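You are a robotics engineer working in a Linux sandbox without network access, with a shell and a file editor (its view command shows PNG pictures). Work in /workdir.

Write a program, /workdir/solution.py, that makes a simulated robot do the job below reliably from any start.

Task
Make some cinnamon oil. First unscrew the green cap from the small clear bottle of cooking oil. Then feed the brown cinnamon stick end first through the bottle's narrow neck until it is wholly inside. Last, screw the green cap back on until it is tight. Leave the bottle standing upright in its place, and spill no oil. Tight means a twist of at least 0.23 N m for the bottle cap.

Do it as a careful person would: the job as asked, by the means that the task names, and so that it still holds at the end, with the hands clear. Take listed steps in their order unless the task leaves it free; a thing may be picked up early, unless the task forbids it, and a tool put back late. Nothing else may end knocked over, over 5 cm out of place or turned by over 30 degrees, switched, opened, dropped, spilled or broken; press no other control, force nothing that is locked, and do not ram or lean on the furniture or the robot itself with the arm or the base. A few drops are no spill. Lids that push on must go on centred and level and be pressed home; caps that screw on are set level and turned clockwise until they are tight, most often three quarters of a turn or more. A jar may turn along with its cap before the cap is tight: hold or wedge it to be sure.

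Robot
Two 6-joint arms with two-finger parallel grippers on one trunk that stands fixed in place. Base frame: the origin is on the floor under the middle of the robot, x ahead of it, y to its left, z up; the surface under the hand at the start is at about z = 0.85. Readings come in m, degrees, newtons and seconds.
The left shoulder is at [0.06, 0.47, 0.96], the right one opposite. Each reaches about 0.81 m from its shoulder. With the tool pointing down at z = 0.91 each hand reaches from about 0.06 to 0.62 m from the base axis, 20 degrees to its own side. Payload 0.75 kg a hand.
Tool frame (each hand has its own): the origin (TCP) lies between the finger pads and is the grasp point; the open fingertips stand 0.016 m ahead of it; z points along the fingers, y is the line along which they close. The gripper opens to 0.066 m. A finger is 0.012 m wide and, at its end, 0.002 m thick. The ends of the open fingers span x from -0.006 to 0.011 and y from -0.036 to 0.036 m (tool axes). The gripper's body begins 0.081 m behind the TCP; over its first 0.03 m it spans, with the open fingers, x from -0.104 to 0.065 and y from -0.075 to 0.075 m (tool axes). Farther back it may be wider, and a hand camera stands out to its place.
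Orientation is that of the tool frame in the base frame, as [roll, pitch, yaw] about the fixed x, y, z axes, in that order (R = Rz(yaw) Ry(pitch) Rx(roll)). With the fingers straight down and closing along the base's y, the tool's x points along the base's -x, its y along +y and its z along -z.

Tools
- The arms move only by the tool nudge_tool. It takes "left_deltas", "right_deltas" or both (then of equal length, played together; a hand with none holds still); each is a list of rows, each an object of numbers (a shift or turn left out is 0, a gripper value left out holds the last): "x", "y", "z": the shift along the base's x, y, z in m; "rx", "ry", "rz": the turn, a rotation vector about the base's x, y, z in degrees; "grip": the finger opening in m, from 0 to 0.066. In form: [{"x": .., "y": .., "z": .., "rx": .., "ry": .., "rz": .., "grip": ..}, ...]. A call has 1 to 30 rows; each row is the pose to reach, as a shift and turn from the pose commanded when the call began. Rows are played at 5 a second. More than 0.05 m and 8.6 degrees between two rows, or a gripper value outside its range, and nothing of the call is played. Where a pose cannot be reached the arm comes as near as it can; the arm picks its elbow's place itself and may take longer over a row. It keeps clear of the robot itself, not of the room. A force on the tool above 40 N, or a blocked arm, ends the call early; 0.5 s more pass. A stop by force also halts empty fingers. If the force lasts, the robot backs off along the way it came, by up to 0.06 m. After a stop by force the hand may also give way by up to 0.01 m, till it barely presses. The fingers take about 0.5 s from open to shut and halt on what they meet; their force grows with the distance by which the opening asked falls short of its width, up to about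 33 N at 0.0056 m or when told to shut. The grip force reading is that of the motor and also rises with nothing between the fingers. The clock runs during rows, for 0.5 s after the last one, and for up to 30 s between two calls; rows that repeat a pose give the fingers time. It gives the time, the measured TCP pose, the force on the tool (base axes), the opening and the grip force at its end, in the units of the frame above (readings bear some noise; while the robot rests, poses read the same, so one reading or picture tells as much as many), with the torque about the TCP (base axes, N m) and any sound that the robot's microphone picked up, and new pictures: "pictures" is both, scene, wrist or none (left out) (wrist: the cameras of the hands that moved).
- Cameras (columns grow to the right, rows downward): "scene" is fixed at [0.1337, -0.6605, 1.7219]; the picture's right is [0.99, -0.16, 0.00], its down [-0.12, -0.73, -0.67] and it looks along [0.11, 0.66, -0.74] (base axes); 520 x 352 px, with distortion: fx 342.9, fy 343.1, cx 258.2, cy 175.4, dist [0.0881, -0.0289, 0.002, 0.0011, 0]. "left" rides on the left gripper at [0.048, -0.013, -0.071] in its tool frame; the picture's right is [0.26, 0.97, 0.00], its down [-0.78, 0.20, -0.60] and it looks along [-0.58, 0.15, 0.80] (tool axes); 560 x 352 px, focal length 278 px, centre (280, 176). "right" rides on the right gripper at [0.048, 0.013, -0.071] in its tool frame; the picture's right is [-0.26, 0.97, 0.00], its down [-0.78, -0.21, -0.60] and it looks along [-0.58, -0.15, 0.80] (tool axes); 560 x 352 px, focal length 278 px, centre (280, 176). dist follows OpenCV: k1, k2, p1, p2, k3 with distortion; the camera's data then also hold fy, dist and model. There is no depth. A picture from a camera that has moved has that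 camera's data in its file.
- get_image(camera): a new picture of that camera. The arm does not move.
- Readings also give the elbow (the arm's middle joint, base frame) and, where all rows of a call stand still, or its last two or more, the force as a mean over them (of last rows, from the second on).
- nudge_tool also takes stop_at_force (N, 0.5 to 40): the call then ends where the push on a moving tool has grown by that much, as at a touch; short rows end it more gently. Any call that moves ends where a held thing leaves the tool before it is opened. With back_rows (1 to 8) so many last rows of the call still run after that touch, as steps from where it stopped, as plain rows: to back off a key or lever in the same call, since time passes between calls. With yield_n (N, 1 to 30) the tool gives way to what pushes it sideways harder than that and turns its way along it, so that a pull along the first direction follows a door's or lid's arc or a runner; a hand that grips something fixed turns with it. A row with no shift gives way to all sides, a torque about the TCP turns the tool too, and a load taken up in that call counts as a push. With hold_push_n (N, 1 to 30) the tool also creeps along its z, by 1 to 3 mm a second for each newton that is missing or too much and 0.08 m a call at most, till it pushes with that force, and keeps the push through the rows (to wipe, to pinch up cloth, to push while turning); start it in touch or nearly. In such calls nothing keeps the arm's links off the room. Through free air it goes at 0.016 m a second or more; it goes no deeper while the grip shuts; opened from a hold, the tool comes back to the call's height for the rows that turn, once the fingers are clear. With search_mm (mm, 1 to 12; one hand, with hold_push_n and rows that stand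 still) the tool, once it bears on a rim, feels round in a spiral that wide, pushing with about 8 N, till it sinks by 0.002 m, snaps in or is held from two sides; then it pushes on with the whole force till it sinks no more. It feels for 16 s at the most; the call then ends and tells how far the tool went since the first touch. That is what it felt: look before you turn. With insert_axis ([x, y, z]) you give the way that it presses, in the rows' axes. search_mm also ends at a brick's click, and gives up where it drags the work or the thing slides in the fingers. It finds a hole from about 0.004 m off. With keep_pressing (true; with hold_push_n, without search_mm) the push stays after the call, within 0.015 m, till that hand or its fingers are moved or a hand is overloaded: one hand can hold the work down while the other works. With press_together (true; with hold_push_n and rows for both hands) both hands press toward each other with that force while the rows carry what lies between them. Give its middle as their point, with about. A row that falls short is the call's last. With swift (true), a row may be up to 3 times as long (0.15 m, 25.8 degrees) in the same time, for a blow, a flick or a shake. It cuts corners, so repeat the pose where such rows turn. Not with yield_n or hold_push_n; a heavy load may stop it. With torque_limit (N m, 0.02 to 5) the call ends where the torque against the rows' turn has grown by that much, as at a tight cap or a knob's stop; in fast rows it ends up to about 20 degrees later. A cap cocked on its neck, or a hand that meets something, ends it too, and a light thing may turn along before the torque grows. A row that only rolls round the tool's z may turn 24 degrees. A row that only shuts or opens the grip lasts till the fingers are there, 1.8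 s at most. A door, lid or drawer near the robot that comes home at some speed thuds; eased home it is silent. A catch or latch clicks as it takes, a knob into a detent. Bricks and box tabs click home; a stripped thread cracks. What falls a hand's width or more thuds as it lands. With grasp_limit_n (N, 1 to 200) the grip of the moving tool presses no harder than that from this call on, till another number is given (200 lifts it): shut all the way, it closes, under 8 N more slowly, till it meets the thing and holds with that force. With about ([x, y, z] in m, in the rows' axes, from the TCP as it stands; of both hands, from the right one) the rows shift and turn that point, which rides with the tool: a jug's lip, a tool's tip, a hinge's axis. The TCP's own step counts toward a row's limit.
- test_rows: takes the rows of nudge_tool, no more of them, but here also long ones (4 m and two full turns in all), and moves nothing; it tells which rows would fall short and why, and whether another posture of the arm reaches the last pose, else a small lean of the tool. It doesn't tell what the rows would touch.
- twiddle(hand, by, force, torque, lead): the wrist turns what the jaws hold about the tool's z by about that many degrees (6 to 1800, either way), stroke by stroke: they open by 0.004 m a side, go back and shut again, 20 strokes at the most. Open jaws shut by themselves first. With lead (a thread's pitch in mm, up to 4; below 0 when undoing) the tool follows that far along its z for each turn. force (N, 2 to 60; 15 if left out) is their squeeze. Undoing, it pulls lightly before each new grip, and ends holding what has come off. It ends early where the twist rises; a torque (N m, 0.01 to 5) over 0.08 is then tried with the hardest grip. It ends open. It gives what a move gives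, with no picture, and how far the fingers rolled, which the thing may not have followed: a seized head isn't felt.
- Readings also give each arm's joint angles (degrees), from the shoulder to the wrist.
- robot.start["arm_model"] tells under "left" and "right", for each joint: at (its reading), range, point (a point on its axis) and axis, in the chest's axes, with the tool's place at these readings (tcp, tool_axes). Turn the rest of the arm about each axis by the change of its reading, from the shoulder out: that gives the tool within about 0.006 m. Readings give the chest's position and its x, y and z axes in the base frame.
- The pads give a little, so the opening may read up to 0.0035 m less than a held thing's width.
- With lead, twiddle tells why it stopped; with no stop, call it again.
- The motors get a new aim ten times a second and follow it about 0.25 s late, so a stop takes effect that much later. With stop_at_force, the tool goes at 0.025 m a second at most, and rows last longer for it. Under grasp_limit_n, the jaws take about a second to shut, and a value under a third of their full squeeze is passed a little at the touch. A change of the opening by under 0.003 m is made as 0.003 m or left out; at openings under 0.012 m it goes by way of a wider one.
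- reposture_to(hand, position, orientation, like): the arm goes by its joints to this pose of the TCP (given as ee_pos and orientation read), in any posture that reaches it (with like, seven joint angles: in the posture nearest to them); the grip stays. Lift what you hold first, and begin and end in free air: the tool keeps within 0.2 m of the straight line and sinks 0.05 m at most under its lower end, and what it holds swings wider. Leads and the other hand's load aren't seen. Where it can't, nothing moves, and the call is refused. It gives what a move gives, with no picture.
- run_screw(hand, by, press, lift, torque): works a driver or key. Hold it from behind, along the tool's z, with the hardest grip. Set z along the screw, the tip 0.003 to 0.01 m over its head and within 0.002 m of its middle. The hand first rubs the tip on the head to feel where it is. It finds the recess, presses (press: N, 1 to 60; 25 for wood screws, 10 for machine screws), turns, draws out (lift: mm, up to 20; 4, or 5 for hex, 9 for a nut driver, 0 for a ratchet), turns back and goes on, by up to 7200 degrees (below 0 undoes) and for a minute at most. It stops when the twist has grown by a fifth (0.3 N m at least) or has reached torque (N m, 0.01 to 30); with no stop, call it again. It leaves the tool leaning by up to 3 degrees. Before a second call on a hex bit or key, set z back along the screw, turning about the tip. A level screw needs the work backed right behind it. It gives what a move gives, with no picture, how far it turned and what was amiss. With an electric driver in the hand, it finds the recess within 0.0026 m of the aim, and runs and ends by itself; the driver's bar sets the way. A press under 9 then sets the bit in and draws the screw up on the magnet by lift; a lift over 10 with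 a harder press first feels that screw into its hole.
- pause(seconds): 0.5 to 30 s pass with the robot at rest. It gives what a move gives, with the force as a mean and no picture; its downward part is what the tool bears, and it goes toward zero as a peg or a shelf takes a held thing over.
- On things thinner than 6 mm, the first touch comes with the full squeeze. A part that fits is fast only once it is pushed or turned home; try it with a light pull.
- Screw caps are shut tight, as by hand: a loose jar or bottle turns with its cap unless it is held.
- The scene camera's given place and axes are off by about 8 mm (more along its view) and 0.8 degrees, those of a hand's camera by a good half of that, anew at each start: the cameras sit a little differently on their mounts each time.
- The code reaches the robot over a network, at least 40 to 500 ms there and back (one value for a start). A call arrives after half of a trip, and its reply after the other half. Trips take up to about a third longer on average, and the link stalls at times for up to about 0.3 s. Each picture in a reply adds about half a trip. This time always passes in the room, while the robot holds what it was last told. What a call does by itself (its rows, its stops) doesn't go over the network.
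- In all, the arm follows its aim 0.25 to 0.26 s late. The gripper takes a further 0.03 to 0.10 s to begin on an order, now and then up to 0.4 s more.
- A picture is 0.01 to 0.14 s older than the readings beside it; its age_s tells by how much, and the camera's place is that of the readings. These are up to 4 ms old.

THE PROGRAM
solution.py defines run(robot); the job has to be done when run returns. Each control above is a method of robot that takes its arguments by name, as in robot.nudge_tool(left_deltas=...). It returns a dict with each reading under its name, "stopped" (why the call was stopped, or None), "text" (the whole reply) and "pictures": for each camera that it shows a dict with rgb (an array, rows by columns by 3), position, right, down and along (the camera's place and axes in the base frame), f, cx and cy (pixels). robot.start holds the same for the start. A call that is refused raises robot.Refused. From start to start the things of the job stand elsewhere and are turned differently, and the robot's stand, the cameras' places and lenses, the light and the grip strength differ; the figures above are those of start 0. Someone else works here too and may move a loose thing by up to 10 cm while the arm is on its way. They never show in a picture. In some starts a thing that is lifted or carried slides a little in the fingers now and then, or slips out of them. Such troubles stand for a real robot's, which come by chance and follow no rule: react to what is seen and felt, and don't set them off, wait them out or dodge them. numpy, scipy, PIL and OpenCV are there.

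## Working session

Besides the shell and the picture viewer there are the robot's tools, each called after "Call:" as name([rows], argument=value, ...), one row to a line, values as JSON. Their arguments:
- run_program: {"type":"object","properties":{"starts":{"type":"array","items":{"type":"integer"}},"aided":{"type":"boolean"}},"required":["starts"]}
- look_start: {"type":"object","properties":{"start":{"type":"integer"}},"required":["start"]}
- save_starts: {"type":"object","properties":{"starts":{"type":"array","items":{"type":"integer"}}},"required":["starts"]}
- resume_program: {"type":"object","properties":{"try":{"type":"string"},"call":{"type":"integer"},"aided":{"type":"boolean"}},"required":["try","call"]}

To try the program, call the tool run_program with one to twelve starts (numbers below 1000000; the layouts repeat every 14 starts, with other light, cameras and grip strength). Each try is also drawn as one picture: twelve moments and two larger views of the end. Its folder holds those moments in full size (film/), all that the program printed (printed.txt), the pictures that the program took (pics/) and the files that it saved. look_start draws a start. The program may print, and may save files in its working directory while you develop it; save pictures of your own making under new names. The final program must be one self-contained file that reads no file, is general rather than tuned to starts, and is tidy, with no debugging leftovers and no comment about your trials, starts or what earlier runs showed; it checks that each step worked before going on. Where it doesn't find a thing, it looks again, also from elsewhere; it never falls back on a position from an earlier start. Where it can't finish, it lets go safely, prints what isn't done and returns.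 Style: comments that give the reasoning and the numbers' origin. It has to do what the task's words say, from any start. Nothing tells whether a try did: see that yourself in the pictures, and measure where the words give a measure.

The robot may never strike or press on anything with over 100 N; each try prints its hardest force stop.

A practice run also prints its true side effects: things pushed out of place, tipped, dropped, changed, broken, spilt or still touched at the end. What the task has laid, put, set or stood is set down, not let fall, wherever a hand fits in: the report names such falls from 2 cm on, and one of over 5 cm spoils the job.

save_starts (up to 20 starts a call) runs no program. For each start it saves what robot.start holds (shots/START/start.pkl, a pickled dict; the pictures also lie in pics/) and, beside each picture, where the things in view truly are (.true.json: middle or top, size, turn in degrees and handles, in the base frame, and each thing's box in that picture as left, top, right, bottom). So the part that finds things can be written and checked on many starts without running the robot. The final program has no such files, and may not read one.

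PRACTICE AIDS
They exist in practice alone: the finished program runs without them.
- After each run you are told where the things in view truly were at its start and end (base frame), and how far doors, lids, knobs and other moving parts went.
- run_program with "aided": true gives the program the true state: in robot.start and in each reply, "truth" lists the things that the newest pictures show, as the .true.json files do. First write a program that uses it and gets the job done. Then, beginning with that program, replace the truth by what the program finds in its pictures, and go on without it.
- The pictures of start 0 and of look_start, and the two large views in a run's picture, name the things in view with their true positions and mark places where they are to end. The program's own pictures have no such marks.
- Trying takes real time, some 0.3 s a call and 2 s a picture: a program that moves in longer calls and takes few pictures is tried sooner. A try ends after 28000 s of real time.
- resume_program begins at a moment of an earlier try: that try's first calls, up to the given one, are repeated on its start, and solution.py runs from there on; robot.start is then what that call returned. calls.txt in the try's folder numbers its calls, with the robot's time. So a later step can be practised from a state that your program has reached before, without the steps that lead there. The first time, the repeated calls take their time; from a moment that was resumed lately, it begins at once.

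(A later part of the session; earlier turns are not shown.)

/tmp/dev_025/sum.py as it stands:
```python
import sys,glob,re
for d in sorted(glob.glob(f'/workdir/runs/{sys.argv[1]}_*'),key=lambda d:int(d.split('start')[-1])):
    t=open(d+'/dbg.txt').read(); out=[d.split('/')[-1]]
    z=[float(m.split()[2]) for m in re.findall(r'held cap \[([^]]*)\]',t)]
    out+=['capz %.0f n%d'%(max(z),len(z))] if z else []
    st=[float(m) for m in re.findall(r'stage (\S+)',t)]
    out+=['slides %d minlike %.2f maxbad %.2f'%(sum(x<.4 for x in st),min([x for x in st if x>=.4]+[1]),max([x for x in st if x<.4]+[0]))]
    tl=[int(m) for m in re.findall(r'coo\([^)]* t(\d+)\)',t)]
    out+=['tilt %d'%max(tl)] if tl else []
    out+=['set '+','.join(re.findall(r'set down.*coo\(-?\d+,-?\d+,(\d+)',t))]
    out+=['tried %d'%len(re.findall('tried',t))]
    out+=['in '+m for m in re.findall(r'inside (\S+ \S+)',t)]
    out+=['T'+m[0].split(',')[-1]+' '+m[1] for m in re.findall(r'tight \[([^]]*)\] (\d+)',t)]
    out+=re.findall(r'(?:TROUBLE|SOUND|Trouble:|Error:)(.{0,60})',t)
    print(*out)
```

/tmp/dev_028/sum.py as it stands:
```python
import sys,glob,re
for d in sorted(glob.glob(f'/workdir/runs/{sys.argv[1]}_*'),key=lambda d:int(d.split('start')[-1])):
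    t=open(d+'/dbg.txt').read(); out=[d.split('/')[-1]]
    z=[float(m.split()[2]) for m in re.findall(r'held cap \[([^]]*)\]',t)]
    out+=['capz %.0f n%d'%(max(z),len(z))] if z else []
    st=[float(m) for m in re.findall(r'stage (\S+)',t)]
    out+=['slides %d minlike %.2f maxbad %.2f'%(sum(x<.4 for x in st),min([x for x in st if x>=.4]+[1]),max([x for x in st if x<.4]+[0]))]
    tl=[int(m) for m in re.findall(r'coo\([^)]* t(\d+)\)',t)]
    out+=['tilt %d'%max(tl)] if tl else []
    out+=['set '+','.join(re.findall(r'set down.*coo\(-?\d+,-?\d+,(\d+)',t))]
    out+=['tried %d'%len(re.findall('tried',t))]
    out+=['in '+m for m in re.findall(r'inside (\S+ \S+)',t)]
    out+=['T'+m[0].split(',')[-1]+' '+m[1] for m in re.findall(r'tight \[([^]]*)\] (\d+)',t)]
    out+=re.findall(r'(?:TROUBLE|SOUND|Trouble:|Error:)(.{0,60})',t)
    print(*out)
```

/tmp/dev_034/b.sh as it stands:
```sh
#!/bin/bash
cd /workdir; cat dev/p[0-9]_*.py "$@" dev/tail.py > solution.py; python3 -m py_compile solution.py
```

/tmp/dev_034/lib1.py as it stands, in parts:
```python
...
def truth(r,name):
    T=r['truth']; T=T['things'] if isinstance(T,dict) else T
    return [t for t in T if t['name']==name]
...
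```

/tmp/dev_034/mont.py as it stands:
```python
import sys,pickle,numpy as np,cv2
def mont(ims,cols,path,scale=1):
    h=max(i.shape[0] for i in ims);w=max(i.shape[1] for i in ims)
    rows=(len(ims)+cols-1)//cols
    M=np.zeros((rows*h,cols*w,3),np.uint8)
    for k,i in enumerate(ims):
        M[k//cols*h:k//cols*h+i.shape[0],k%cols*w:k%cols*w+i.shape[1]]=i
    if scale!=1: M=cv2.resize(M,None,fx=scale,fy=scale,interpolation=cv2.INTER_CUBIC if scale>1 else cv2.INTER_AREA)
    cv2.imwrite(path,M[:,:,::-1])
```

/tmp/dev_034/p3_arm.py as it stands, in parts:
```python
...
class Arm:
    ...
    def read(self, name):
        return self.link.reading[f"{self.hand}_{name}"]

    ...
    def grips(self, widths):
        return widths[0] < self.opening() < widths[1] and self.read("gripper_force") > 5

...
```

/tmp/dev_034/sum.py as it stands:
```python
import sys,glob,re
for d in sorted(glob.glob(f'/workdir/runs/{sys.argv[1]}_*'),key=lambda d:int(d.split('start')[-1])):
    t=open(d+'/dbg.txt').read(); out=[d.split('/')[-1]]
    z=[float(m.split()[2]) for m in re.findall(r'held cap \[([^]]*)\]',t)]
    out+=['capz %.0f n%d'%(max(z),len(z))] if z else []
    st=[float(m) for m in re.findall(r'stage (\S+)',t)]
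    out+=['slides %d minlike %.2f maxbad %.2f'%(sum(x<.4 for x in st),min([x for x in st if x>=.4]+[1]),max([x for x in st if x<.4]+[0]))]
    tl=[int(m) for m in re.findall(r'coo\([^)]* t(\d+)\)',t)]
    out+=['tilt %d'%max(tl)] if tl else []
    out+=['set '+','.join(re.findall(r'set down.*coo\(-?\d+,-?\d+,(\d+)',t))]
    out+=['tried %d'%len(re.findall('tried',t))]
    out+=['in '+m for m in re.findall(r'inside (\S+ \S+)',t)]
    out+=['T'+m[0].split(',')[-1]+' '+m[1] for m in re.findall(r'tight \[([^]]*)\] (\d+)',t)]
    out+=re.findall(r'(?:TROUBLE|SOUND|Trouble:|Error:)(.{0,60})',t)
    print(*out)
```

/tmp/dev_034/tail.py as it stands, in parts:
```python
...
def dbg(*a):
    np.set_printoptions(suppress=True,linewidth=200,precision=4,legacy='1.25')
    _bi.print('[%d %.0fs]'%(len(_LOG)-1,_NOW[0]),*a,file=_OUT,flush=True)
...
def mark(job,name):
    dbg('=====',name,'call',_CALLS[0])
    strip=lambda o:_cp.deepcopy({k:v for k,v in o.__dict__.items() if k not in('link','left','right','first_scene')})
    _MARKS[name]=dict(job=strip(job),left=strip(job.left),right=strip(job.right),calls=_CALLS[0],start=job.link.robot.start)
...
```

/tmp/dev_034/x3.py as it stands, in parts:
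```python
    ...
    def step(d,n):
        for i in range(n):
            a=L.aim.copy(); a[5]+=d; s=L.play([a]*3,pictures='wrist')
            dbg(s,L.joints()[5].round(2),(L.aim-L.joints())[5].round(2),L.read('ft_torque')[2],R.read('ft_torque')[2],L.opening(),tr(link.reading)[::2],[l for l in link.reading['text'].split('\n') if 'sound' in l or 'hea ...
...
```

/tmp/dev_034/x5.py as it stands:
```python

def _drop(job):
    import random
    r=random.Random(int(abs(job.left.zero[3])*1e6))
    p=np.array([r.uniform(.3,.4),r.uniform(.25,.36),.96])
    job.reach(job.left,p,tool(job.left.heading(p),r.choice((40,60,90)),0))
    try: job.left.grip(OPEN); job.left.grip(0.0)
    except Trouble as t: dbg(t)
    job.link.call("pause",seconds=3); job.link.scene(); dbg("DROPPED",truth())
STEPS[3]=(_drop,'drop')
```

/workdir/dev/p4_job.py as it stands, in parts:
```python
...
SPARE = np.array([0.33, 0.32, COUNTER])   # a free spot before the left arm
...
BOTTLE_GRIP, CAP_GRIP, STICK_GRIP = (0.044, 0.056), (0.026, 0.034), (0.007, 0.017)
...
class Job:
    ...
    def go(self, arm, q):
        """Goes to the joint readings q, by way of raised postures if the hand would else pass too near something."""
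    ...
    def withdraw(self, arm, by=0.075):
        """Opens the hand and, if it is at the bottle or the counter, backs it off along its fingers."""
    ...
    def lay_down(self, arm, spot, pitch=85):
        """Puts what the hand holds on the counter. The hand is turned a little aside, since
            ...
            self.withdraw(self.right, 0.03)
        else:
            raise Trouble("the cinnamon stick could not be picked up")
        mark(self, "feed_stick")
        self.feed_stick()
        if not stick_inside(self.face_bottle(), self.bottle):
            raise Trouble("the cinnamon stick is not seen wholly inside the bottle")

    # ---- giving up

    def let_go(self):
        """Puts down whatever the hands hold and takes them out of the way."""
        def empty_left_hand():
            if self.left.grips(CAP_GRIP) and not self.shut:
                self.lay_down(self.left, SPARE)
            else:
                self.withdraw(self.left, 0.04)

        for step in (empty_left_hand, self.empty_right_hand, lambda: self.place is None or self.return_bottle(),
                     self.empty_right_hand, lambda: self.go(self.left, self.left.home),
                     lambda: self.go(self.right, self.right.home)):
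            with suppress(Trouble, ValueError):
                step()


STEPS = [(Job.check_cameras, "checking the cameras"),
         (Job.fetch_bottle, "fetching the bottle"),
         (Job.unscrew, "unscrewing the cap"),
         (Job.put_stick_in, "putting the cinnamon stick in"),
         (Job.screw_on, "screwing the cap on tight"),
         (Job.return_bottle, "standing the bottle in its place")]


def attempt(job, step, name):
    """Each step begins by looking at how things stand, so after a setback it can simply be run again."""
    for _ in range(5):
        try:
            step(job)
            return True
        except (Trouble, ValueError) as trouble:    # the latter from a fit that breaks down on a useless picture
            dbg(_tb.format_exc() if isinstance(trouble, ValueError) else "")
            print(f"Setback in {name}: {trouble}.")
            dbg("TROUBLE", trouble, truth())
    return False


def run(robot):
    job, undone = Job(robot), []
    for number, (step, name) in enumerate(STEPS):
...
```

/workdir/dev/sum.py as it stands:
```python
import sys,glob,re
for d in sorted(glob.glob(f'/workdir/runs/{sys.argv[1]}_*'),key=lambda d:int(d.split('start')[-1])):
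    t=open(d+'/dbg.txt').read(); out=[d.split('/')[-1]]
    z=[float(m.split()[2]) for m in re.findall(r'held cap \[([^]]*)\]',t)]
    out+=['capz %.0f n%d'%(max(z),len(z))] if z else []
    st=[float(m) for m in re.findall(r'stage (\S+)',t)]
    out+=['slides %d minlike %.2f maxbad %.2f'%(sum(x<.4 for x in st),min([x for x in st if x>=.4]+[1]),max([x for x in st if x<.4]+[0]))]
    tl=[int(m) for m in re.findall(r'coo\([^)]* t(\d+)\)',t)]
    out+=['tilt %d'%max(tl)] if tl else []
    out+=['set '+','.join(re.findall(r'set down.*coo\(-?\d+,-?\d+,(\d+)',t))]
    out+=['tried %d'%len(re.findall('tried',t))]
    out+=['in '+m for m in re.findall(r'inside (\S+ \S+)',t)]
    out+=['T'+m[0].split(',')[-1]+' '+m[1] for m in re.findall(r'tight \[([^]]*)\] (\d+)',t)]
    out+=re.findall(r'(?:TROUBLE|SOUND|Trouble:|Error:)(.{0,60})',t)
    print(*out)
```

Call:
run_program(starts=[72,74], aided=true)

```text
start 72: the program ran to its end; ended at 646 s after 364 calls; force stops 0; side effects: none; picture: runs/038_start72/film.png
truly, at the start (base frame, m): cooking oil bottle middle [0.498, -0.001, 0.939], turned -175.0 degrees; cinnamon stick middle [0.454, -0.162, 0.856], turned 49.0 degrees; saucepan lid middle [0.55, 0.717, 0.965], turned 90.0 degrees; teaspoon middle [0.59, -0.54, 0.857], turned 90.0 degrees
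truly, at the end (base frame, m): cooking oil bottle middle [0.497, -0.002, 0.939], turned -170.0 degrees; cinnamon stick middle [0.462, -0.157, 0.856], turned 49.0 degrees; bottle cap middle [0.36, 0.268, 0.858], turned 26.0 degrees; teaspoon middle [0.59, -0.54, 0.857], turned 90.0 degrees
Setback in screwing the cap on tight: something lies where the bottle is to stand.
Setback in screwing the cap on tight: something lies where the bottle is to stand.
Setback in screwing the cap on tight: something lies where the bottle is to stand.
Setback in screwing the cap on tight: something lies where the bottle is to stand.
Setback in screwing the cap on tight: something lies where the bottle is to stand.
Not done: screwing the cap on tight, standing the bottle in its place.

start 74: the program ran to its end; ended at 715 s after 406 calls; force stops 0; side effects: none; picture: runs/038_start74/film.png
truly, at the start (base frame, m): cooking oil bottle middle [0.336, 0.114, 0.939], turned 50.0 degrees; cinnamon stick middle [0.466, -0.178, 0.856], turned 178.0 degrees; saucepan lid middle [0.55, 0.617, 0.965], turned 90.0 degrees; bottle cap middle [0.336, 0.114, 1.023], turned 50.0 degrees; saucepan middle [0.55, 0.7, 0.899], turned 90.0 degrees; teaspoon middle [0.59, -0.64, 0.857], turned 90.0 degrees
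truly, at the end (base frame, m): cooking oil bottle middle [0.334, 0.118, 0.939], turned 46.0 degrees; cinnamon stick middle [0.467, -0.186, 0.856], turned -179.0 degrees; saucepan lid middle [0.55, 0.617, 0.965], turned 90.0 degrees; bottle cap middle [0.334, 0.118, 1.023], turned 106.0 degrees; saucepan middle [0.55, 0.7, 0.899], turned 90.0 degrees; teaspoon middle [0.59, -0.64, 0.857], turned 90.0 degrees
Setback in screwing the cap on tight: something lies where the bottle is to stand.
Setback in screwing the cap on tight: something lies where the bottle is to stand.
Done: the stick is in the oil, the cap is tight and the bottle stands in its place.
```

```bash
cd /workdir/dev; python3 - <<'EOF'
s=open('p4_job.py').read()
i=s.index('    # ---- giving up')
s=s[:i]+'''    # ---- giving up

    def empty_left_hand(self):
        if self.left.grips(CAP_GRIP) and not self.shut:
            self.lay_down(self.left, SPARE)
        else:
            self.withdraw(self.left, 0.04)

    def let_go(self):
        """Puts down whatever the hands hold and takes them out of the way."""
        for arm, empty in ((self.left, self.empty_left_hand), (self.right, self.empty_right_hand)):
            with suppress(Trouble):
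                empty()
                self.go(arm, arm.home)


def attempt(step, name):
    """Each step begins by looking at how things stand, so after a setback it can simply be run again."""
    mark(step.__self__, step.__name__)
    for _ in range(5):
        try:
            step()
            return True
        except (Trouble, ValueError) as trouble:    # the latter from a fit that breaks down on a useless picture
            dbg("TROUBLE", trouble, truth(), _tb.format_exc() if isinstance(trouble, ValueError) else "")
            print(f"Setback in {name}: {trouble}.")
    return False


def run(robot):
    job = Job(robot)
    attempt(job.check_cameras, "checking the cameras")
    opened = attempt(job.fetch_bottle, "fetching the bottle") and attempt(job.unscrew, "unscrewing the cap")
    filled = opened and attempt(job.put_stick_in, "putting the cinnamon stick in")
    # With or without the stick, the bottle is to be shut and put back.
    closed = opened and attempt(job.screw_on, "screwing the cap on")
    if not closed:
        job.let_go()
    returned = job.place is None or attempt(job.return_bottle, "putting the bottle back")
    if not returned:
        job.let_go()
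    undone = [name for name, done in (("the cap is not unscrewed", opened), ("the stick is not in the bottle", filled),
                                      ("the cap is not screwed back on tight", closed),
                                      ("the bottle is not back in its place", returned)) if not done]
    if undone:
        print(f"Not done: {'; '.join(undone)}.")
    else:
        print("Done: the stick is in the oil, the cap is tight and the bottle stands in its place.")
'''
open('p4_job.py','w').write(s)
s=open('x5.py').read().replace("STEPS[3]=(_drop,'drop')","Job.put_stick_in=_drop"); open('x5.py','w').write(s)
EOF
cat x6.py; cd /workdir; dev/b.sh; rm -rf /tmp/dev_039; cp -r dev /tmp/dev_039
```

```text
def _blind(v):
    v.rgb=np.full_like(v.rgb,120); return v
_sc=Link.scene
Link.scene=lambda s:_blind(_sc(s))
_ji=Job.__init__
def _j(s,r):
    _ji(s,r); _blind(s.first_scene)
Job.__init__=_j
```

Call:
run_program(starts=[76,77,78,79,80,81,82,83,84,85,86,87], aided=true)

```text
start 76: the program ran to its end; ended at 385 s after 207 calls; force stops 0; side effects: none; picture: runs/039_start76/film.png
truly, at the start (base frame, m): cooking oil bottle middle [0.309, 0.001, 0.939], turned 167.0 degrees; cinnamon stick middle [0.397, -0.06, 0.856], turned 0.0 degrees; saucepan lid middle [0.5, 0.717, 0.965], turned 90.0 degrees; teaspoon middle [0.54, -0.54, 0.857], turned 90.0 degrees; bottle cap middle [0.517, 0.18, 0.961], turned 0.0 degrees; dahlia middle [0.66, 0.388, 0.952], turned -1.0 degrees; bud vase middle [0.633, 0.4, 0.917], turned 0.0 degrees; saucepan middle [0.5, 0.8, 0.899], turned 90.0 degrees; chilli sauce bottle middle [0.517, 0.18, 0.908], turned 0.0 degrees
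truly, at the end (base frame, m): cooking oil bottle middle [0.31, 0.0, 0.939], turned 163.0 degrees; teaspoon middle [0.54, -0.54, 0.857], turned 90.0 degrees; bottle cap middle [0.517, 0.18, 0.961], turned 0.0 degrees; saucepan middle [0.5, 0.8, 0.899], turned 90.0 degrees; chilli sauce bottle middle [0.517, 0.18, 0.908], turned 0.0 degrees
Done: the stick is in the oil, the cap is tight and the bottle stands in its place.

start 77: the program ran to its end; ended at 390 s after 225 calls; force stops 0; side effects: none; picture: runs/039_start77/film.png
truly, at the start (base frame, m): cooking oil bottle middle [0.37, -0.008, 0.939], turned -98.0 degrees; cinnamon stick middle [0.464, -0.282, 0.856], turned -11.0 degrees; bottle cap middle [0.37, -0.008, 1.023], turned -98.0 degrees; saucepan lid middle [0.5, 0.667, 0.965], turned 90.0 degrees; saucepan middle [0.5, 0.75, 0.899], turned 90.0 degrees; dahlia middle [0.66, 0.338, 0.952], turned -1.0 degrees; bud vase middle [0.633, 0.35, 0.917], turned 0.0 degrees
truly, at the end (base frame, m): cooking oil bottle middle [0.37, -0.008, 0.939], turned -98.0 degrees; bottle cap middle [0.37, -0.008, 1.023], turned -52.0 degrees; saucepan lid middle [0.5, 0.667, 0.965], turned 90.0 degrees; saucepan middle [0.5, 0.75, 0.899], turned 90.0 degrees; dahlia middle [0.66, 0.338, 0.952], turned -1.0 degrees; bud vase middle [0.633, 0.35, 0.917], turned 0.0 degrees
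Done: the stick is in the oil, the cap is tight and the bottle stands in its place.

start 78: the program ran to its end; ended at 403 s after 220 calls; force stops 0; side effects: none; picture: runs/039_start78/film.png
truly, at the start (base frame, m): cooking oil bottle middle [0.423, 0.092, 0.939], turned -46.0 degrees; cinnamon stick middle [0.326, -0.064, 0.856], turned 37.0 degrees; saucepan lid middle [0.5, 0.667, 0.965], turned 90.0 degrees; teaspoon middle [0.54, -0.59, 0.857], turned 90.0 degrees; saucepan middle [0.5, 0.75, 0.899], turned 90.0 degrees; bottle cap middle [0.423, 0.092, 1.023], turned -46.0 degrees; bud vase middle [0.633, 0.35, 0.917], turned 0.0 degrees
truly, at the end (base frame, m): cooking oil bottle middle [0.422, 0.093, 0.939], turned -40.0 degrees; saucepan lid middle [0.5, 0.667, 0.965], turned 90.0 degrees; teaspoon middle [0.54, -0.59, 0.857], turned 90.0 degrees; saucepan middle [0.5, 0.75, 0.899], turned 90.0 degrees; bottle cap middle [0.422, 0.093, 1.023], turned 22.0 degrees; bud vase middle [0.633, 0.35, 0.917], turned 0.0 degrees
Done: the stick is in the oil, the cap is tight and the bottle stands in its place.

start 79: the program ran to its end; ended at 466 s after 279 calls; force stops 0; side effects: none; picture: runs/039_start79/film.png
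truly, at the start (base frame, m): cooking oil bottle middle [0.268, -0.03, 0.939], turned -31.0 degrees; cinnamon stick middle [0.455, -0.054, 0.856], turned 5.0 degrees; saucepan lid middle [0.5, 0.667, 0.965], turned 90.0 degrees; teaspoon middle [0.54, -0.59, 0.857], turned 90.0 degrees; saucepan middle [0.5, 0.75, 0.899], turned 90.0 degrees; dahlia middle [0.66, 0.338, 0.952], turned -1.0 degrees; bud vase middle [0.633, 0.35, 0.917], turned 0.0 degrees
truly, at the end (base frame, m): cooking oil bottle middle [0.268, -0.031, 0.939], turned -32.0 degrees; teaspoon middle [0.54, -0.59, 0.857], turned 90.0 degrees; saucepan middle [0.5, 0.75, 0.899], turned 90.0 degrees
Done: the stick is in the oil, the cap is tight and the bottle stands in its place.

start 80: the program ran to its end; ended at 474 s after 291 calls; force stops 0; side effects: none; picture: runs/039_start80/film.png
truly, at the start (base frame, m): cooking oil bottle middle [0.324, 0.022, 0.939], turned 177.0 degrees; cinnamon stick middle [0.255, -0.14, 0.856], turned -81.0 degrees; saucepan lid middle [0.5, 0.717, 0.965], turned 90.0 degrees; teaspoon middle [0.54, -0.54, 0.857], turned 90.0 degrees; bottle cap middle [0.517, 0.18, 0.961], turned 0.0 degrees; dahlia middle [0.66, 0.388, 0.952], turned -1.0 degrees; saucepan middle [0.5, 0.8, 0.899], turned 90.0 degrees; bud vase middle [0.633, 0.4, 0.917], turned 0.0 degrees; chilli sauce bottle middle [0.517, 0.18, 0.908], turned 0.0 degrees
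truly, at the end (base frame, m): cooking oil bottle middle [0.326, 0.022, 0.939], turned 177.0 degrees; saucepan lid middle [0.5, 0.717, 0.965], turned 90.0 degrees; teaspoon middle [0.54, -0.54, 0.857], turned 90.0 degrees; bottle cap middle [0.517, 0.18, 0.961], turned 0.0 degrees; dahlia middle [0.66, 0.388, 0.952], turned -1.0 degrees; saucepan middle [0.5, 0.8, 0.899], turned 90.0 degrees; bud vase middle [0.633, 0.4, 0.917], turned 0.0 degrees; chilli sauce bottle middle [0.517, 0.18, 0.908], turned 0.0 degrees
Setback in putting the cinnamon stick in: stopped in row 7 (right hand): the held thing left the tool; the commanded pose is now the measured one.
Setback in putting the cinnamon stick in: stopped (right hand): the held thing left the tool; the commanded pose is now the measured one.
Done: the stick is in the oil, the cap is tight and the bottle stands in its place.

start 81: the program ran to its end; ended at 384 s after 230 calls; force stops 0; side effects: none; picture: runs/039_start81/film.png
truly, at the start (base frame, m): cooking oil bottle middle [0.462, 0.034, 0.939], turned 21.0 degrees; cinnamon stick middle [0.429, -0.101, 0.856], turned -97.0 degrees; saucepan lid middle [0.5, 0.717, 0.965], turned 90.0 degrees; teaspoon middle [0.54, -0.54, 0.857], turned 90.0 degrees; dahlia middle [0.66, 0.388, 0.952], turned -1.0 degrees; saucepan middle [0.5, 0.8, 0.899], turned 90.0 degrees; bud vase middle [0.633, 0.4, 0.917], turned 0.0 degrees
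truly, at the end (base frame, m): cooking oil bottle middle [0.463, 0.034, 0.939], turned 20.0 degrees; teaspoon middle [0.54, -0.54, 0.857], turned 90.0 degrees
Done: the stick is in the oil, the cap is tight and the bottle stands in its place.

start 82: the program ran to its end; ended at 419 s after 232 calls; force stops 0; side effects: none; picture: runs/039_start82/film.png
truly, at the start (base frame, m): cooking oil bottle middle [0.524, 0.078, 0.939], turned -79.0 degrees; cinnamon stick middle [0.35, -0.227, 0.856], turned 55.0 degrees; saucepan lid middle [0.5, 0.717, 0.965], turned 90.0 degrees; teaspoon middle [0.54, -0.54, 0.857], turned 90.0 degrees; dahlia middle [0.66, 0.388, 0.952], turned -1.0 degrees; saucepan middle [0.5, 0.8, 0.899], turned 90.0 degrees; bud vase middle [0.633, 0.4, 0.917], turned 0.0 degrees
truly, at the end (base frame, m): cooking oil bottle middle [0.524, 0.08, 0.939], turned -77.0 degrees; teaspoon middle [0.54, -0.54, 0.857], turned 90.0 degrees
Done: the stick is in the oil, the cap is tight and the bottle stands in its place.

start 83: the program ran to its end; ended at 386 s after 214 calls; force stops 0; side effects: none; picture: runs/039_start83/film.png
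truly, at the start (base frame, m): cooking oil bottle middle [0.444, 0.06, 0.939], turned 152.0 degrees; cinnamon stick middle [0.418, -0.16, 0.856], turned 31.0 degrees; saucepan lid middle [0.5, 0.717, 0.965], turned 90.0 degrees; teaspoon middle [0.54, -0.54, 0.857], turned 90.0 degrees; dahlia middle [0.66, 0.388, 0.952], turned -1.0 degrees; saucepan middle [0.5, 0.8, 0.899], turned 90.0 degrees; bud vase middle [0.633, 0.4, 0.917], turned 0.0 degrees
truly, at the end (base frame, m): cooking oil bottle middle [0.444, 0.061, 0.939], turned 150.0 degrees; teaspoon middle [0.54, -0.54, 0.857], turned 90.0 degrees; bud vase middle [0.633, 0.4, 0.917], turned 0.0 degrees
Done: the stick is in the oil, the cap is tight and the bottle stands in its place.

start 84: the program ran to its end; ended at 378 s after 203 calls; force stops 0; side effects: none; picture: runs/039_start84/film.png
truly, at the start (base frame, m): cooking oil bottle middle [0.305, 0.061, 0.939], turned -155.0 degrees; cinnamon stick middle [0.459, -0.028, 0.856], turned 14.0 degrees; saucepan lid middle [0.5, 0.717, 0.965], turned 90.0 degrees; teaspoon middle [0.54, -0.54, 0.857], turned 90.0 degrees; dahlia middle [0.66, 0.388, 0.952], turned -1.0 degrees; bottle cap middle [0.305, 0.061, 1.023], turned -155.0 degrees; bud vase middle [0.633, 0.4, 0.917], turned 0.0 degrees; saucepan middle [0.5, 0.8, 0.899], turned 90.0 degrees
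truly, at the end (base frame, m): cooking oil bottle middle [0.304, 0.064, 0.939], turned -154.0 degrees; teaspoon middle [0.54, -0.54, 0.857], turned 90.0 degrees; bottle cap middle [0.304, 0.064, 1.023], turned -89.0 degrees
Done: the stick is in the oil, the cap is tight and the bottle stands in its place.

start 85: the program ran to its end; ended at 432 s after 225 calls; force stops 0; side effects: none; picture: runs/039_start85/film.png
truly, at the start (base frame, m): cooking oil bottle middle [0.497, 0.099, 0.939], turned 145.0 degrees; cinnamon stick middle [0.477, -0.046, 0.856], turned 45.0 degrees; saucepan lid middle [0.5, 0.617, 0.965], turned 90.0 degrees; saucepan middle [0.5, 0.7, 0.899], turned 90.0 degrees; teaspoon middle [0.54, -0.64, 0.857], turned 90.0 degrees; bottle cap middle [0.497, 0.099, 1.023], turned 145.0 degrees; dahlia middle [0.66, 0.288, 0.952], turned -1.0 degrees
truly, at the end (base frame, m): cooking oil bottle middle [0.498, 0.1, 0.939], turned 146.0 degrees; saucepan lid middle [0.5, 0.617, 0.965], turned 90.0 degrees; saucepan middle [0.5, 0.7, 0.899], turned 90.0 degrees; teaspoon middle [0.54, -0.64, 0.857], turned 90.0 degrees; bottle cap middle [0.498, 0.1, 1.023], turned -149.0 degrees
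Done: the stick is in the oil, the cap is tight and the bottle stands in its place.

start 86: the program ran to its end; ended at 434 s after 242 calls; force stops 0; side effects: none; picture: runs/039_start86/film.png
truly, at the start (base frame, m): cooking oil bottle middle [0.498, -0.001, 0.939], turned -175.0 degrees; cinnamon stick middle [0.454, -0.162, 0.856], turned 49.0 degrees; saucepan lid middle [0.55, 0.717, 0.965], turned 90.0 degrees; teaspoon middle [0.59, -0.54, 0.857], turned 90.0 degrees
truly, at the end (base frame, m): cooking oil bottle middle [0.497, 0.001, 0.939], turned -173.0 degrees; saucepan lid middle [0.55, 0.717, 0.965], turned 90.0 degrees; teaspoon middle [0.59, -0.54, 0.857], turned 90.0 degrees
Done: the stick is in the oil, the cap is tight and the bottle stands in its place.

start 87: the program ran to its end; ended at 407 s after 215 calls; force stops 0; side effects: none; picture: runs/039_start87/film.png
truly, at the start (base frame, m): cooking oil bottle middle [0.397, 0.108, 0.939], turned 91.0 degrees; cinnamon stick middle [0.398, -0.294, 0.856], turned 40.0 degrees; saucepan lid middle [0.5, 0.617, 0.965], turned 90.0 degrees; saucepan middle [0.5, 0.7, 0.899], turned 90.0 degrees; bottle cap middle [0.397, 0.108, 1.023], turned 91.0 degrees; teaspoon middle [0.54, -0.64, 0.857], turned 90.0 degrees
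truly, at the end (base frame, m): cooking oil bottle middle [0.4, 0.108, 0.939], turned 89.0 degrees; saucepan middle [0.5, 0.7, 0.899], turned 90.0 degrees; bottle cap middle [0.4, 0.108, 1.023], turned 154.0 degrees; teaspoon middle [0.54, -0.64, 0.857], turned 90.0 degrees
Done: the stick is in the oil, the cap is tight and the bottle stands in its place.
```

```bash
cd /workdir; python3 dev/sum.py 039 | cut -c1-200; echo; sed -n '/put_stick_in/,/screw_on/p' runs/039_start80/dbg.txt | grep -v "go fine\|ring \|before bottle\|go left\|inside" | sed 's/bot(.*//' | cut -c1-190 | head -50; echo; sed -n '/screw_on/,$p' runs/039_start77/dbg.txt | grep -v "go fine\|stage" | cut -c1-200
```

```text
039_start76 capz 5 n4 slides 0 minlike 0.79 maxbad 0.00 tilt 1 set 939,939 tried 1 in 0.33 0.0 T 0.85 273
039_start77 capz 6 n5 slides 0 minlike 0.84 maxbad 0.00 tilt 1 set 939,939 tried 1 in 0.32 0.0 T 0.73 287
039_start78 capz 11 n4 slides 1 minlike 0.84 maxbad 0.04 tilt 2 set 939,940,939 tried 1 in 0.29 0.0 T 0.81 273
039_start79 capz 6 n4 slides 2 minlike 0.91 maxbad 0.07 tilt 2 set 939,939,940 tried 1 in 0.24 0.0 T 0.76 273
039_start80 capz 6 n5 slides 0 minlike 0.82 maxbad 0.00 tilt 1 set 939,939 tried 1 in 0.0 0.0 in 0.0 0.0 in 0.25 0.0 T 0.69 273  stopped in row 7 (right hand): the held thing left the tool  heard: thu
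039_start81 capz 7 n11 slides 0 minlike 0.82 maxbad 0.00 tilt 1 set 939,939 tried 2 in 0.15 0.0 T 0.86 273
039_start82 capz 8 n5 slides 1 minlike 0.79 maxbad 0.10 tilt 1 set 939,939,939 tried 1 in 0.27 0.0 T 0.55 270
039_start83 capz 5 n7 slides 0 minlike 0.83 maxbad 0.00 tilt 1 set 939,939 tried 1 in 0.28 0.0 T 0.63 274
039_start84 capz 6 n4 slides 0 minlike 0.83 maxbad 0.00 tilt 1 set 939,939 tried 1 in 0.32 0.0 T 0.72 273
039_start85 capz 6 n4 slides 0 minlike 0.70 maxbad 0.00 tilt 1 set 939,940 tried 1 in 0.28 0.0 T 0.48 274
039_start86 capz 6 n10 slides 0 minlike 0.74 maxbad 0.00 tilt 1 set 939,939 tried 1 in 0.29 0.0 T 0.79 273
039_start87 capz 7 n5 slides 0 minlike 0.75 maxbad 0.00 tilt 1 set 939,939 tried 1 in 0.32 0.0 T 0.73 273

[156 128s] ===== put_stick_in call 74
[167 137s] stick guess [ 255.7 -105.6  855.5]
[167 137s] go right [ 62. -14. 116.  -1.  63.   0.] 1 room 0.024
[171 141s] stick [(array([ 252.4, -135.2,  855.5]), array([-0.15,  0.99,  0.  ]))] 0
[171 141s] go right [ 48. -16. 118.   8.  67. -40.] 1 room 0.027
[175 143s] stick [(array([ 254.7, -137.1,  855.5]), array([-0.16,  0.99,  0.  ]))] 1
[175 143s] go right [ 52.   2. 116.   7.  56. -51.] 1 room 0.027
[179 145s] stick close [ 0.8 -0.5  0. ] 10 [-0.1569  0.9876  0.    ] coo(333,120,939 y-180 t0) cin(255,-140,856 y-81 t0) 
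[188 152s] down [ 0.1  0.3 -0.8] [-0.1, 0.7, -1.0]
[190 156s] stick grip 0.0132 13.5 coo(333,120,939 y-180 t0) cin(255,-140,856 y-81 t0) 
[191 158s] STOPPED nudge_tool stopped in row 7 (right hand): the held thing left the tool; the commanded pose is now the measured one
[191 158s] TROUBLE stopped in row 7 (right hand): the held thing left the tool; the commanded pose is now the measured one coo(333,120,939 y-180 t0) cin(259,-142,856 y-82 t0) 
[194 160s] go right [ 66.  30. 111.  -1. -45.   0.] 2 room 0.025
[200 165s] stick guess [ 259.3 -100.5  855.5]
[200 165s] go right [ 62. -13. 115.  -1.  63.   0.] 1 room 0.024
[204 169s] stick [(array([ 256.9, -137.5,  855.5]), array([-0.12,  0.99,  0.  ]))] 0
[204 169s] go right [ 47. -16. 118.   8.  67. -40.] 1 room 0.027
[208 171s] stick [(array([ 258.5, -139.5,  855.5]), array([-0.13,  0.99,  0.  ]))] 1
[208 171s] go right [ 52.   2. 117.   7.  56. -50.] 1 room 0.027
[212 173s] stick close [ 0.8 -0.7  0. ] 10 [-0.1289  0.9917  0.    ] coo(333,120,939 y-180 t0) cin(259,-142,856 y-82 t0) 
[223 181s] down [1.2 1.2 0.4] [0.7, -0.8, -1.8]
[225 184s] stick grip 0.0132 14.2 coo(333,120,939 y-180 t0) cin(259,-142,856 y-82 t0) 
[227 187s] stick up 0.0132 [-0.1289  0.9917  0.    ] coo(333,120,939 y-180 t0) cin(258,-143,893 y-83 t0) 
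[227 187s] ===== feed_stick call 111
[227 187s] go right [43. 12. 94. 88. 52. 78.] 1 room 0.027
[228 191s] STOPPED reposture_to stopped (right hand): the held thing left the tool; the commanded pose is now the measured one
[228 191s] SOUND heard: thud
[228 191s] TROUBLE stopped (right hand): the held thing left the tool; the commanded pose is now the measured one coo(333,120,939 y-180 t0) cin(418,76,863 y34 t65) 
[231 194s] go right [ 66.  30. 111.  -1. -45.   0.] 2 room 0.025
[237 198s] stick guess [ 255.3 -102.8  855.5]
[237 198s] go right [ 62. -13. 116.  -1.  63.   0.] 1 room 0.024
[241 202s] stick [(array([499.4, 166.2, 892.5]), array([0., 0., 1.]))] 0
[241 202s] go right [ 44.  42.  45.  24.  62. -42.] 1 room 0.027
[245 205s] stick [] 0
[245 205s] go right [ 45. -36. 107.  -1.  91.   0.] 1 room 0.027
[250 208s] go right [ 75. -36. 107.  -1.  91.   0.] 1 room 0.027
[254 210s] stick guess [420.1  70.7 855.5]
[254 210s] go right [56. 34. 51. -1. 81.  0.] 1 room 0.027
[258 213s] stick [(array([426.9,  81.2, 892.5]), array([0., 0., 1.])), (array([491.4, 152.1, 892.5]), array([0., 0., 1.]))] 0
[258 213s] go right [ 48.  31.  53.  11.  77. -34.] 1 room 0.027
[262 215s] stick [(array([437.1,  78.6, 855.5]), array([ 0.83,  0.55, -0.  ]))] 0
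[262 215s] go right [61. 46. 29. -9. 92. 30.] 1 room 0.016
[266 218s] stick [(array([422.5,  71.8, 855.5]), array([ 0.82,  0.57, -0.  ])), (array([395. ,  63.8, 892.5]), array([0., 0., 1.]))] 0
[266 218s] go right [56. 35. 50. -1. 81.  0.] 1 room 0.015
[270 220s] stick [(array([426.2,  80. , 892.5]), array([0., 0., 1.])), (array([490.8, 150.3, 892.5]), array([0., 0., 1.]))] 0
[271 220s] go right [70.  6. 69. -1. 89.  0.] 1 room 0.027
[275 222s] stick guess [419.5  70.2 855.5]
[275 222s] go right [56. 34. 52. -1. 80.  0.] 1 room 0.027
[279 224s] stick [(array([424.3,  77.4, 892.5]), array([0., 0., 1.]))] 0
[279 224s] go right [ 48.  30.  55.  11.  76. -34.] 1 room 0.027

[276 233s] ===== screw_on call 131
[279 234s] ring [0.3307 0.1231 1.0124] 0.73
[279 234s] before bottle [ 330.7  123.1 1012.4] moved 0.1 coo(318,131,939 y-88 t0) cin(320,134,942 y60 t104) bot(300,223,1124 y153 t51)
[279 234s] go left [ 52.  13.  67.   3.  99. 168.] 1 room 0.027
[283 237s] held cap [-1.1  0.4  5.8] [2.2 0.2] 0.92
[283 237s] ring [0.3287 0.1212 1.0115] 0.88
[283 237s] gap [ 0.2  1.7 45.8] coo(318,131,939 y-88 t0) cin(320,134,942 y60 t104) bot(319,132,1082 y-116 t0)
[288 240s] held cap [-1.1  0.5  5.8] [ 1.6 -0. ] 0.86
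[288 240s] ring [0.3284 0.1215 1.0115] 0.66
[288 240s] gap [ 0.6 -1.5  8.3] coo(318,131,939 y-88 t0) cin(320,134,942 y60 t104) bot(319,129,1045 y-116 t0)
[293 243s] held cap [-1.1  0.5  5.8] [ 2.2 -0. ] 0.83
[293 243s] ring [0.3286 0.1217 1.0115] 0.56
[293 243s] gap [ 0.6 -0.8  3.7] coo(318,131,939 y-88 t0) cin(320,134,942 y60 t104) bot(319,130,1040 y-116 t1)
[298 246s] held cap [-1.1  0.5  5.8] [2.1 0.3] 0.86
[298 246s] ring [0.3286 0.1212 1.0115] 0.68
[298 246s] gap [-0.3 -0.3  2.9] coo(318,131,939 y-88 t0) cin(320,134,942 y60 t104) bot(318,130,1039 y-116 t1)
[303 249s] held cap [-1.2  0.5  5.9] [ 2.2 -0.4] 0.82
[303 249s] tried [ 0.1 -0.2 -4.2] 2.243708144330019 coo(318,131,939 y-88 t0) cin(320,134,942 y60 t104) bot(319,130,1032 y-116 t0)
[305 251s] seated [ -0.6   0.6 -10. ] coo(318,131,939 y-88 t0) cin(315,129,896 y57 t104) bot(318,131,1027 y-116 t0)
[314 257s] before bottle [ 328.3  121.5 1024.8] moved 0.4 coo(317,131,939 y-88 t0) cin(315,129,896 y57 t104) bot(317,131,1027 y-116 t0)
[320 264s] bottle grip 0.0508 33.3 coo(317,132,939 y-87 t0) cin(315,129,896 y57 t103) bot(317,132,1027 y-116 t0)
[320 264s] go left [ 52.  13.  73.   3.  94. -12.] 2 room 0.013
[334 275s] cap in fingers [-0.2 -0.3  6. ] 0.96
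[339 281s] cap in fingers [0.5 1.4 7.6] 0.94
[344 284s] cap in fingers [-0.   1.2  7.2] 0.95
[346 286s] cap grip 0.0297 33.0 [0.1 0.5 6. ] coo(317,132,939 y-87 t0) cin(319,136,945 y71 t108) bot(318,132,1027 y-116 t0)
[398 324s] tight [0.04, 0.04, 0.18, 0.29, 0.37, 0.4, 0.49, 0.46, 0.73] 287 0.06 0.0297 coo(317,131,939 y-87 t0) cin(319,130,895 y74 t114) bot(317,131,1024 y-42 t0)
[402 328s] ===== return_bottle call 190
[402 328s] go left [  0. -19.  91.  -0. 109.   0.] 1 room 0.015
[414 340s] before bottle [ 329.1  121.8 1022.7] moved 0.9 coo(318,131,939 y-88 t0) cin(319,130,895 y75 t114) bot(318,131,1023 y-41 t0)
[420 346s] bottle grip 0.0504 33.1 coo(318,130,939 y-88 t0) cin(319,130,895 y74 t114) bot(318,130,1024 y-41 t0)
[462 375s] set down [376.9 -18.4 934.4] 0.0504 coo(369,-9,939 y-98 t1) cin(371,-10,895 y63 t115) bot(368,-10,1024 y-52 t1)
[475 385s] before bottle [ 378.   -18.3 1021.3] moved 1.1 coo(370,-8,939 y-98 t0) cin(371,-9,895 y64 t114) bot(370,-8,1023 y-52 t0)
[475 385s] go right [ 60.  12.  43.   0. 126.  60.] 2 room 0.023
```

```bash
cd /workdir; sed -n '/^.279 /,/screw_on/p' runs/039_start80/dbg.txt | grep -v "go fine\|ring \|before bottle\|go left\|inside\|go right" | sed 's/bot(.*//' | cut -c1-190 | head -50; python3 dev/off.py 039_start80 "[258,262,266]" 3 0.8
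```

```text
[279 224s] stick [(array([424.3,  77.4, 892.5]), array([0., 0., 1.]))] 0
[283 226s] stick [(array([436.4,  78.5, 855.5]), array([ 0.83,  0.55, -0.  ]))] 0
[287 229s] stick [(array([423. ,  72. , 855.5]), array([ 0.82,  0.57, -0.  ])), (array([395.4,  63.7, 892.5]), array([0., 0., 1.]))] 1
[292 234s] stick close [0. 0. 0.] 48 None coo(333,120,939 y-180 t0) cin(425,67,856 y35 t57) 
[303 242s] down [-0.5 -0.4 -0.1] [-1.3, -1.5, 0.6]
[305 245s] stick grip 0.015 12.9 coo(333,120,939 y-180 t0) cin(433,73,856 y62 t0) 
[307 248s] stick up 0.0132 None coo(333,120,939 y-180 t0) cin(432,73,890 y74 t1) 
[308 249s] split
[318 261s] stick guess [330. -60. 850.]
[322 264s] stick [(array([337.7, -56.7, 855.5]), array([ 0.91,  0.42, -0.  ]))] 0
[326 266s] stick [(array([338.8, -57.6, 855.5]), array([ 0.91,  0.41, -0.  ]))] 1
[330 269s] stick close [-0.7  0.3  0. ] 10 [ 0.9107  0.4132 -0.    ] coo(333,120,939 y-180 t0) cin(339,-61,856 y24 t0) 
[341 277s] down [-1.5  1.6  0.4] [0.7, 4.0, 0.7]
[343 280s] stick grip 0.0132 14.0 coo(333,120,939 y-180 t0) cin(340,-61,856 y24 t0) 
[345 283s] stick up 0.0132 [ 0.9107  0.4132 -0.    ] coo(333,120,939 y-180 t0) cin(338,-60,891 y24 t1) 
[345 283s] ===== feed_stick call 175
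[360 296s] stick fit [-5.5  1.9  1.6] 0.9 coo(333,120,939 y-180 t0) cin(335,122,1098 y-45 t90) 
[371 302s] stick fit [-0.1 -0.3  0.2] 0.6 coo(333,120,939 y-180 t0) cin(334,120,1089 y80 t90) 
[381 310s] over [-0.2  0.1  0.7] coo(333,120,939 y-180 t0) cin(333,121,1079 y11 t90) 
[387 313s] in 1.0 [-0.4  0.  -2.6] coo(333,120,939 y-180 t0) cin(333,120,1062 y-56 t90) 
[389 316s] deep [-0.4 -1.2 -1.7] coo(333,120,939 y-180 t0) cin(333,119,1019 y-67 t90) 
[395 323s] dropped coo(333,120,939 y-180 t0) cin(337,119,943 y-26 t77) 
[400 327s] ===== screw_on call 200Traceback (most recent call last):
  File "/workdir/dev/off.py", line 30, in <module>
    mont([lab(V[k].rgb.copy(),f'{k} {V[k].name}') for k in sel],int(sys.argv[3]) if len(sys.argv)>3 else 3,'/workdir/dev/m.png',float(sys.argv[4]) if len(sys.argv)>4 else 1)
              ~^^^
KeyError: 258
```

View /workdir/dev/m.png

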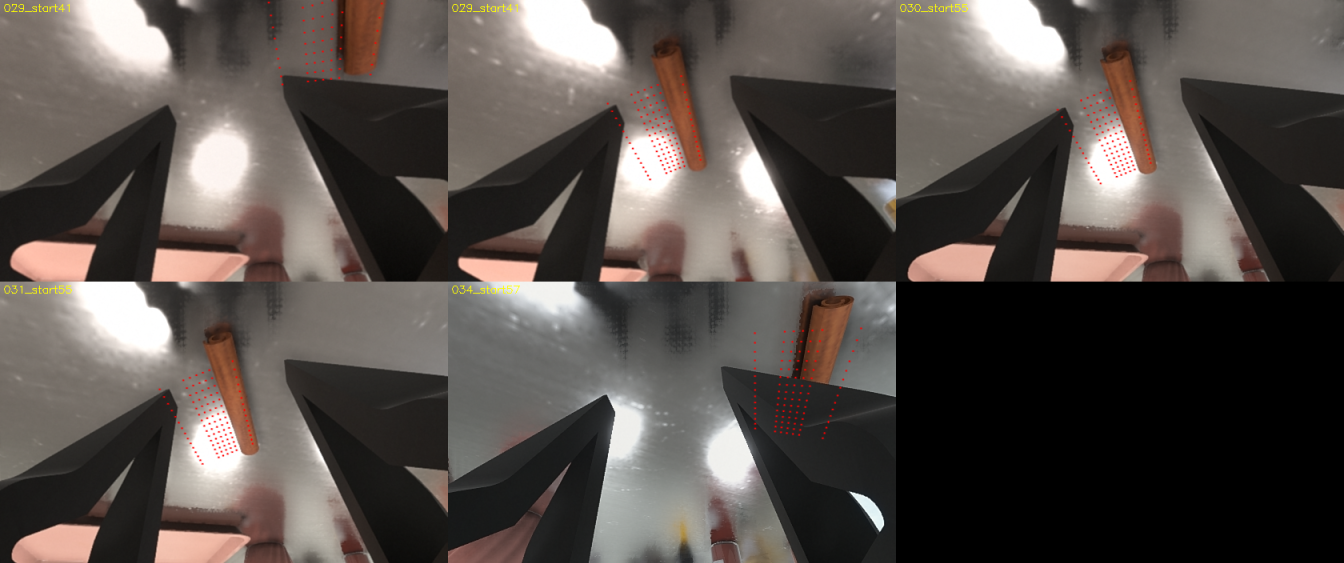

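```bash
cd /workdir; python3 dev/off.py 039_start80 "[k for k in V if 250<k<292 and V[k].name=='right'][:6]" 3 0.8
```

```text
(no output)
```

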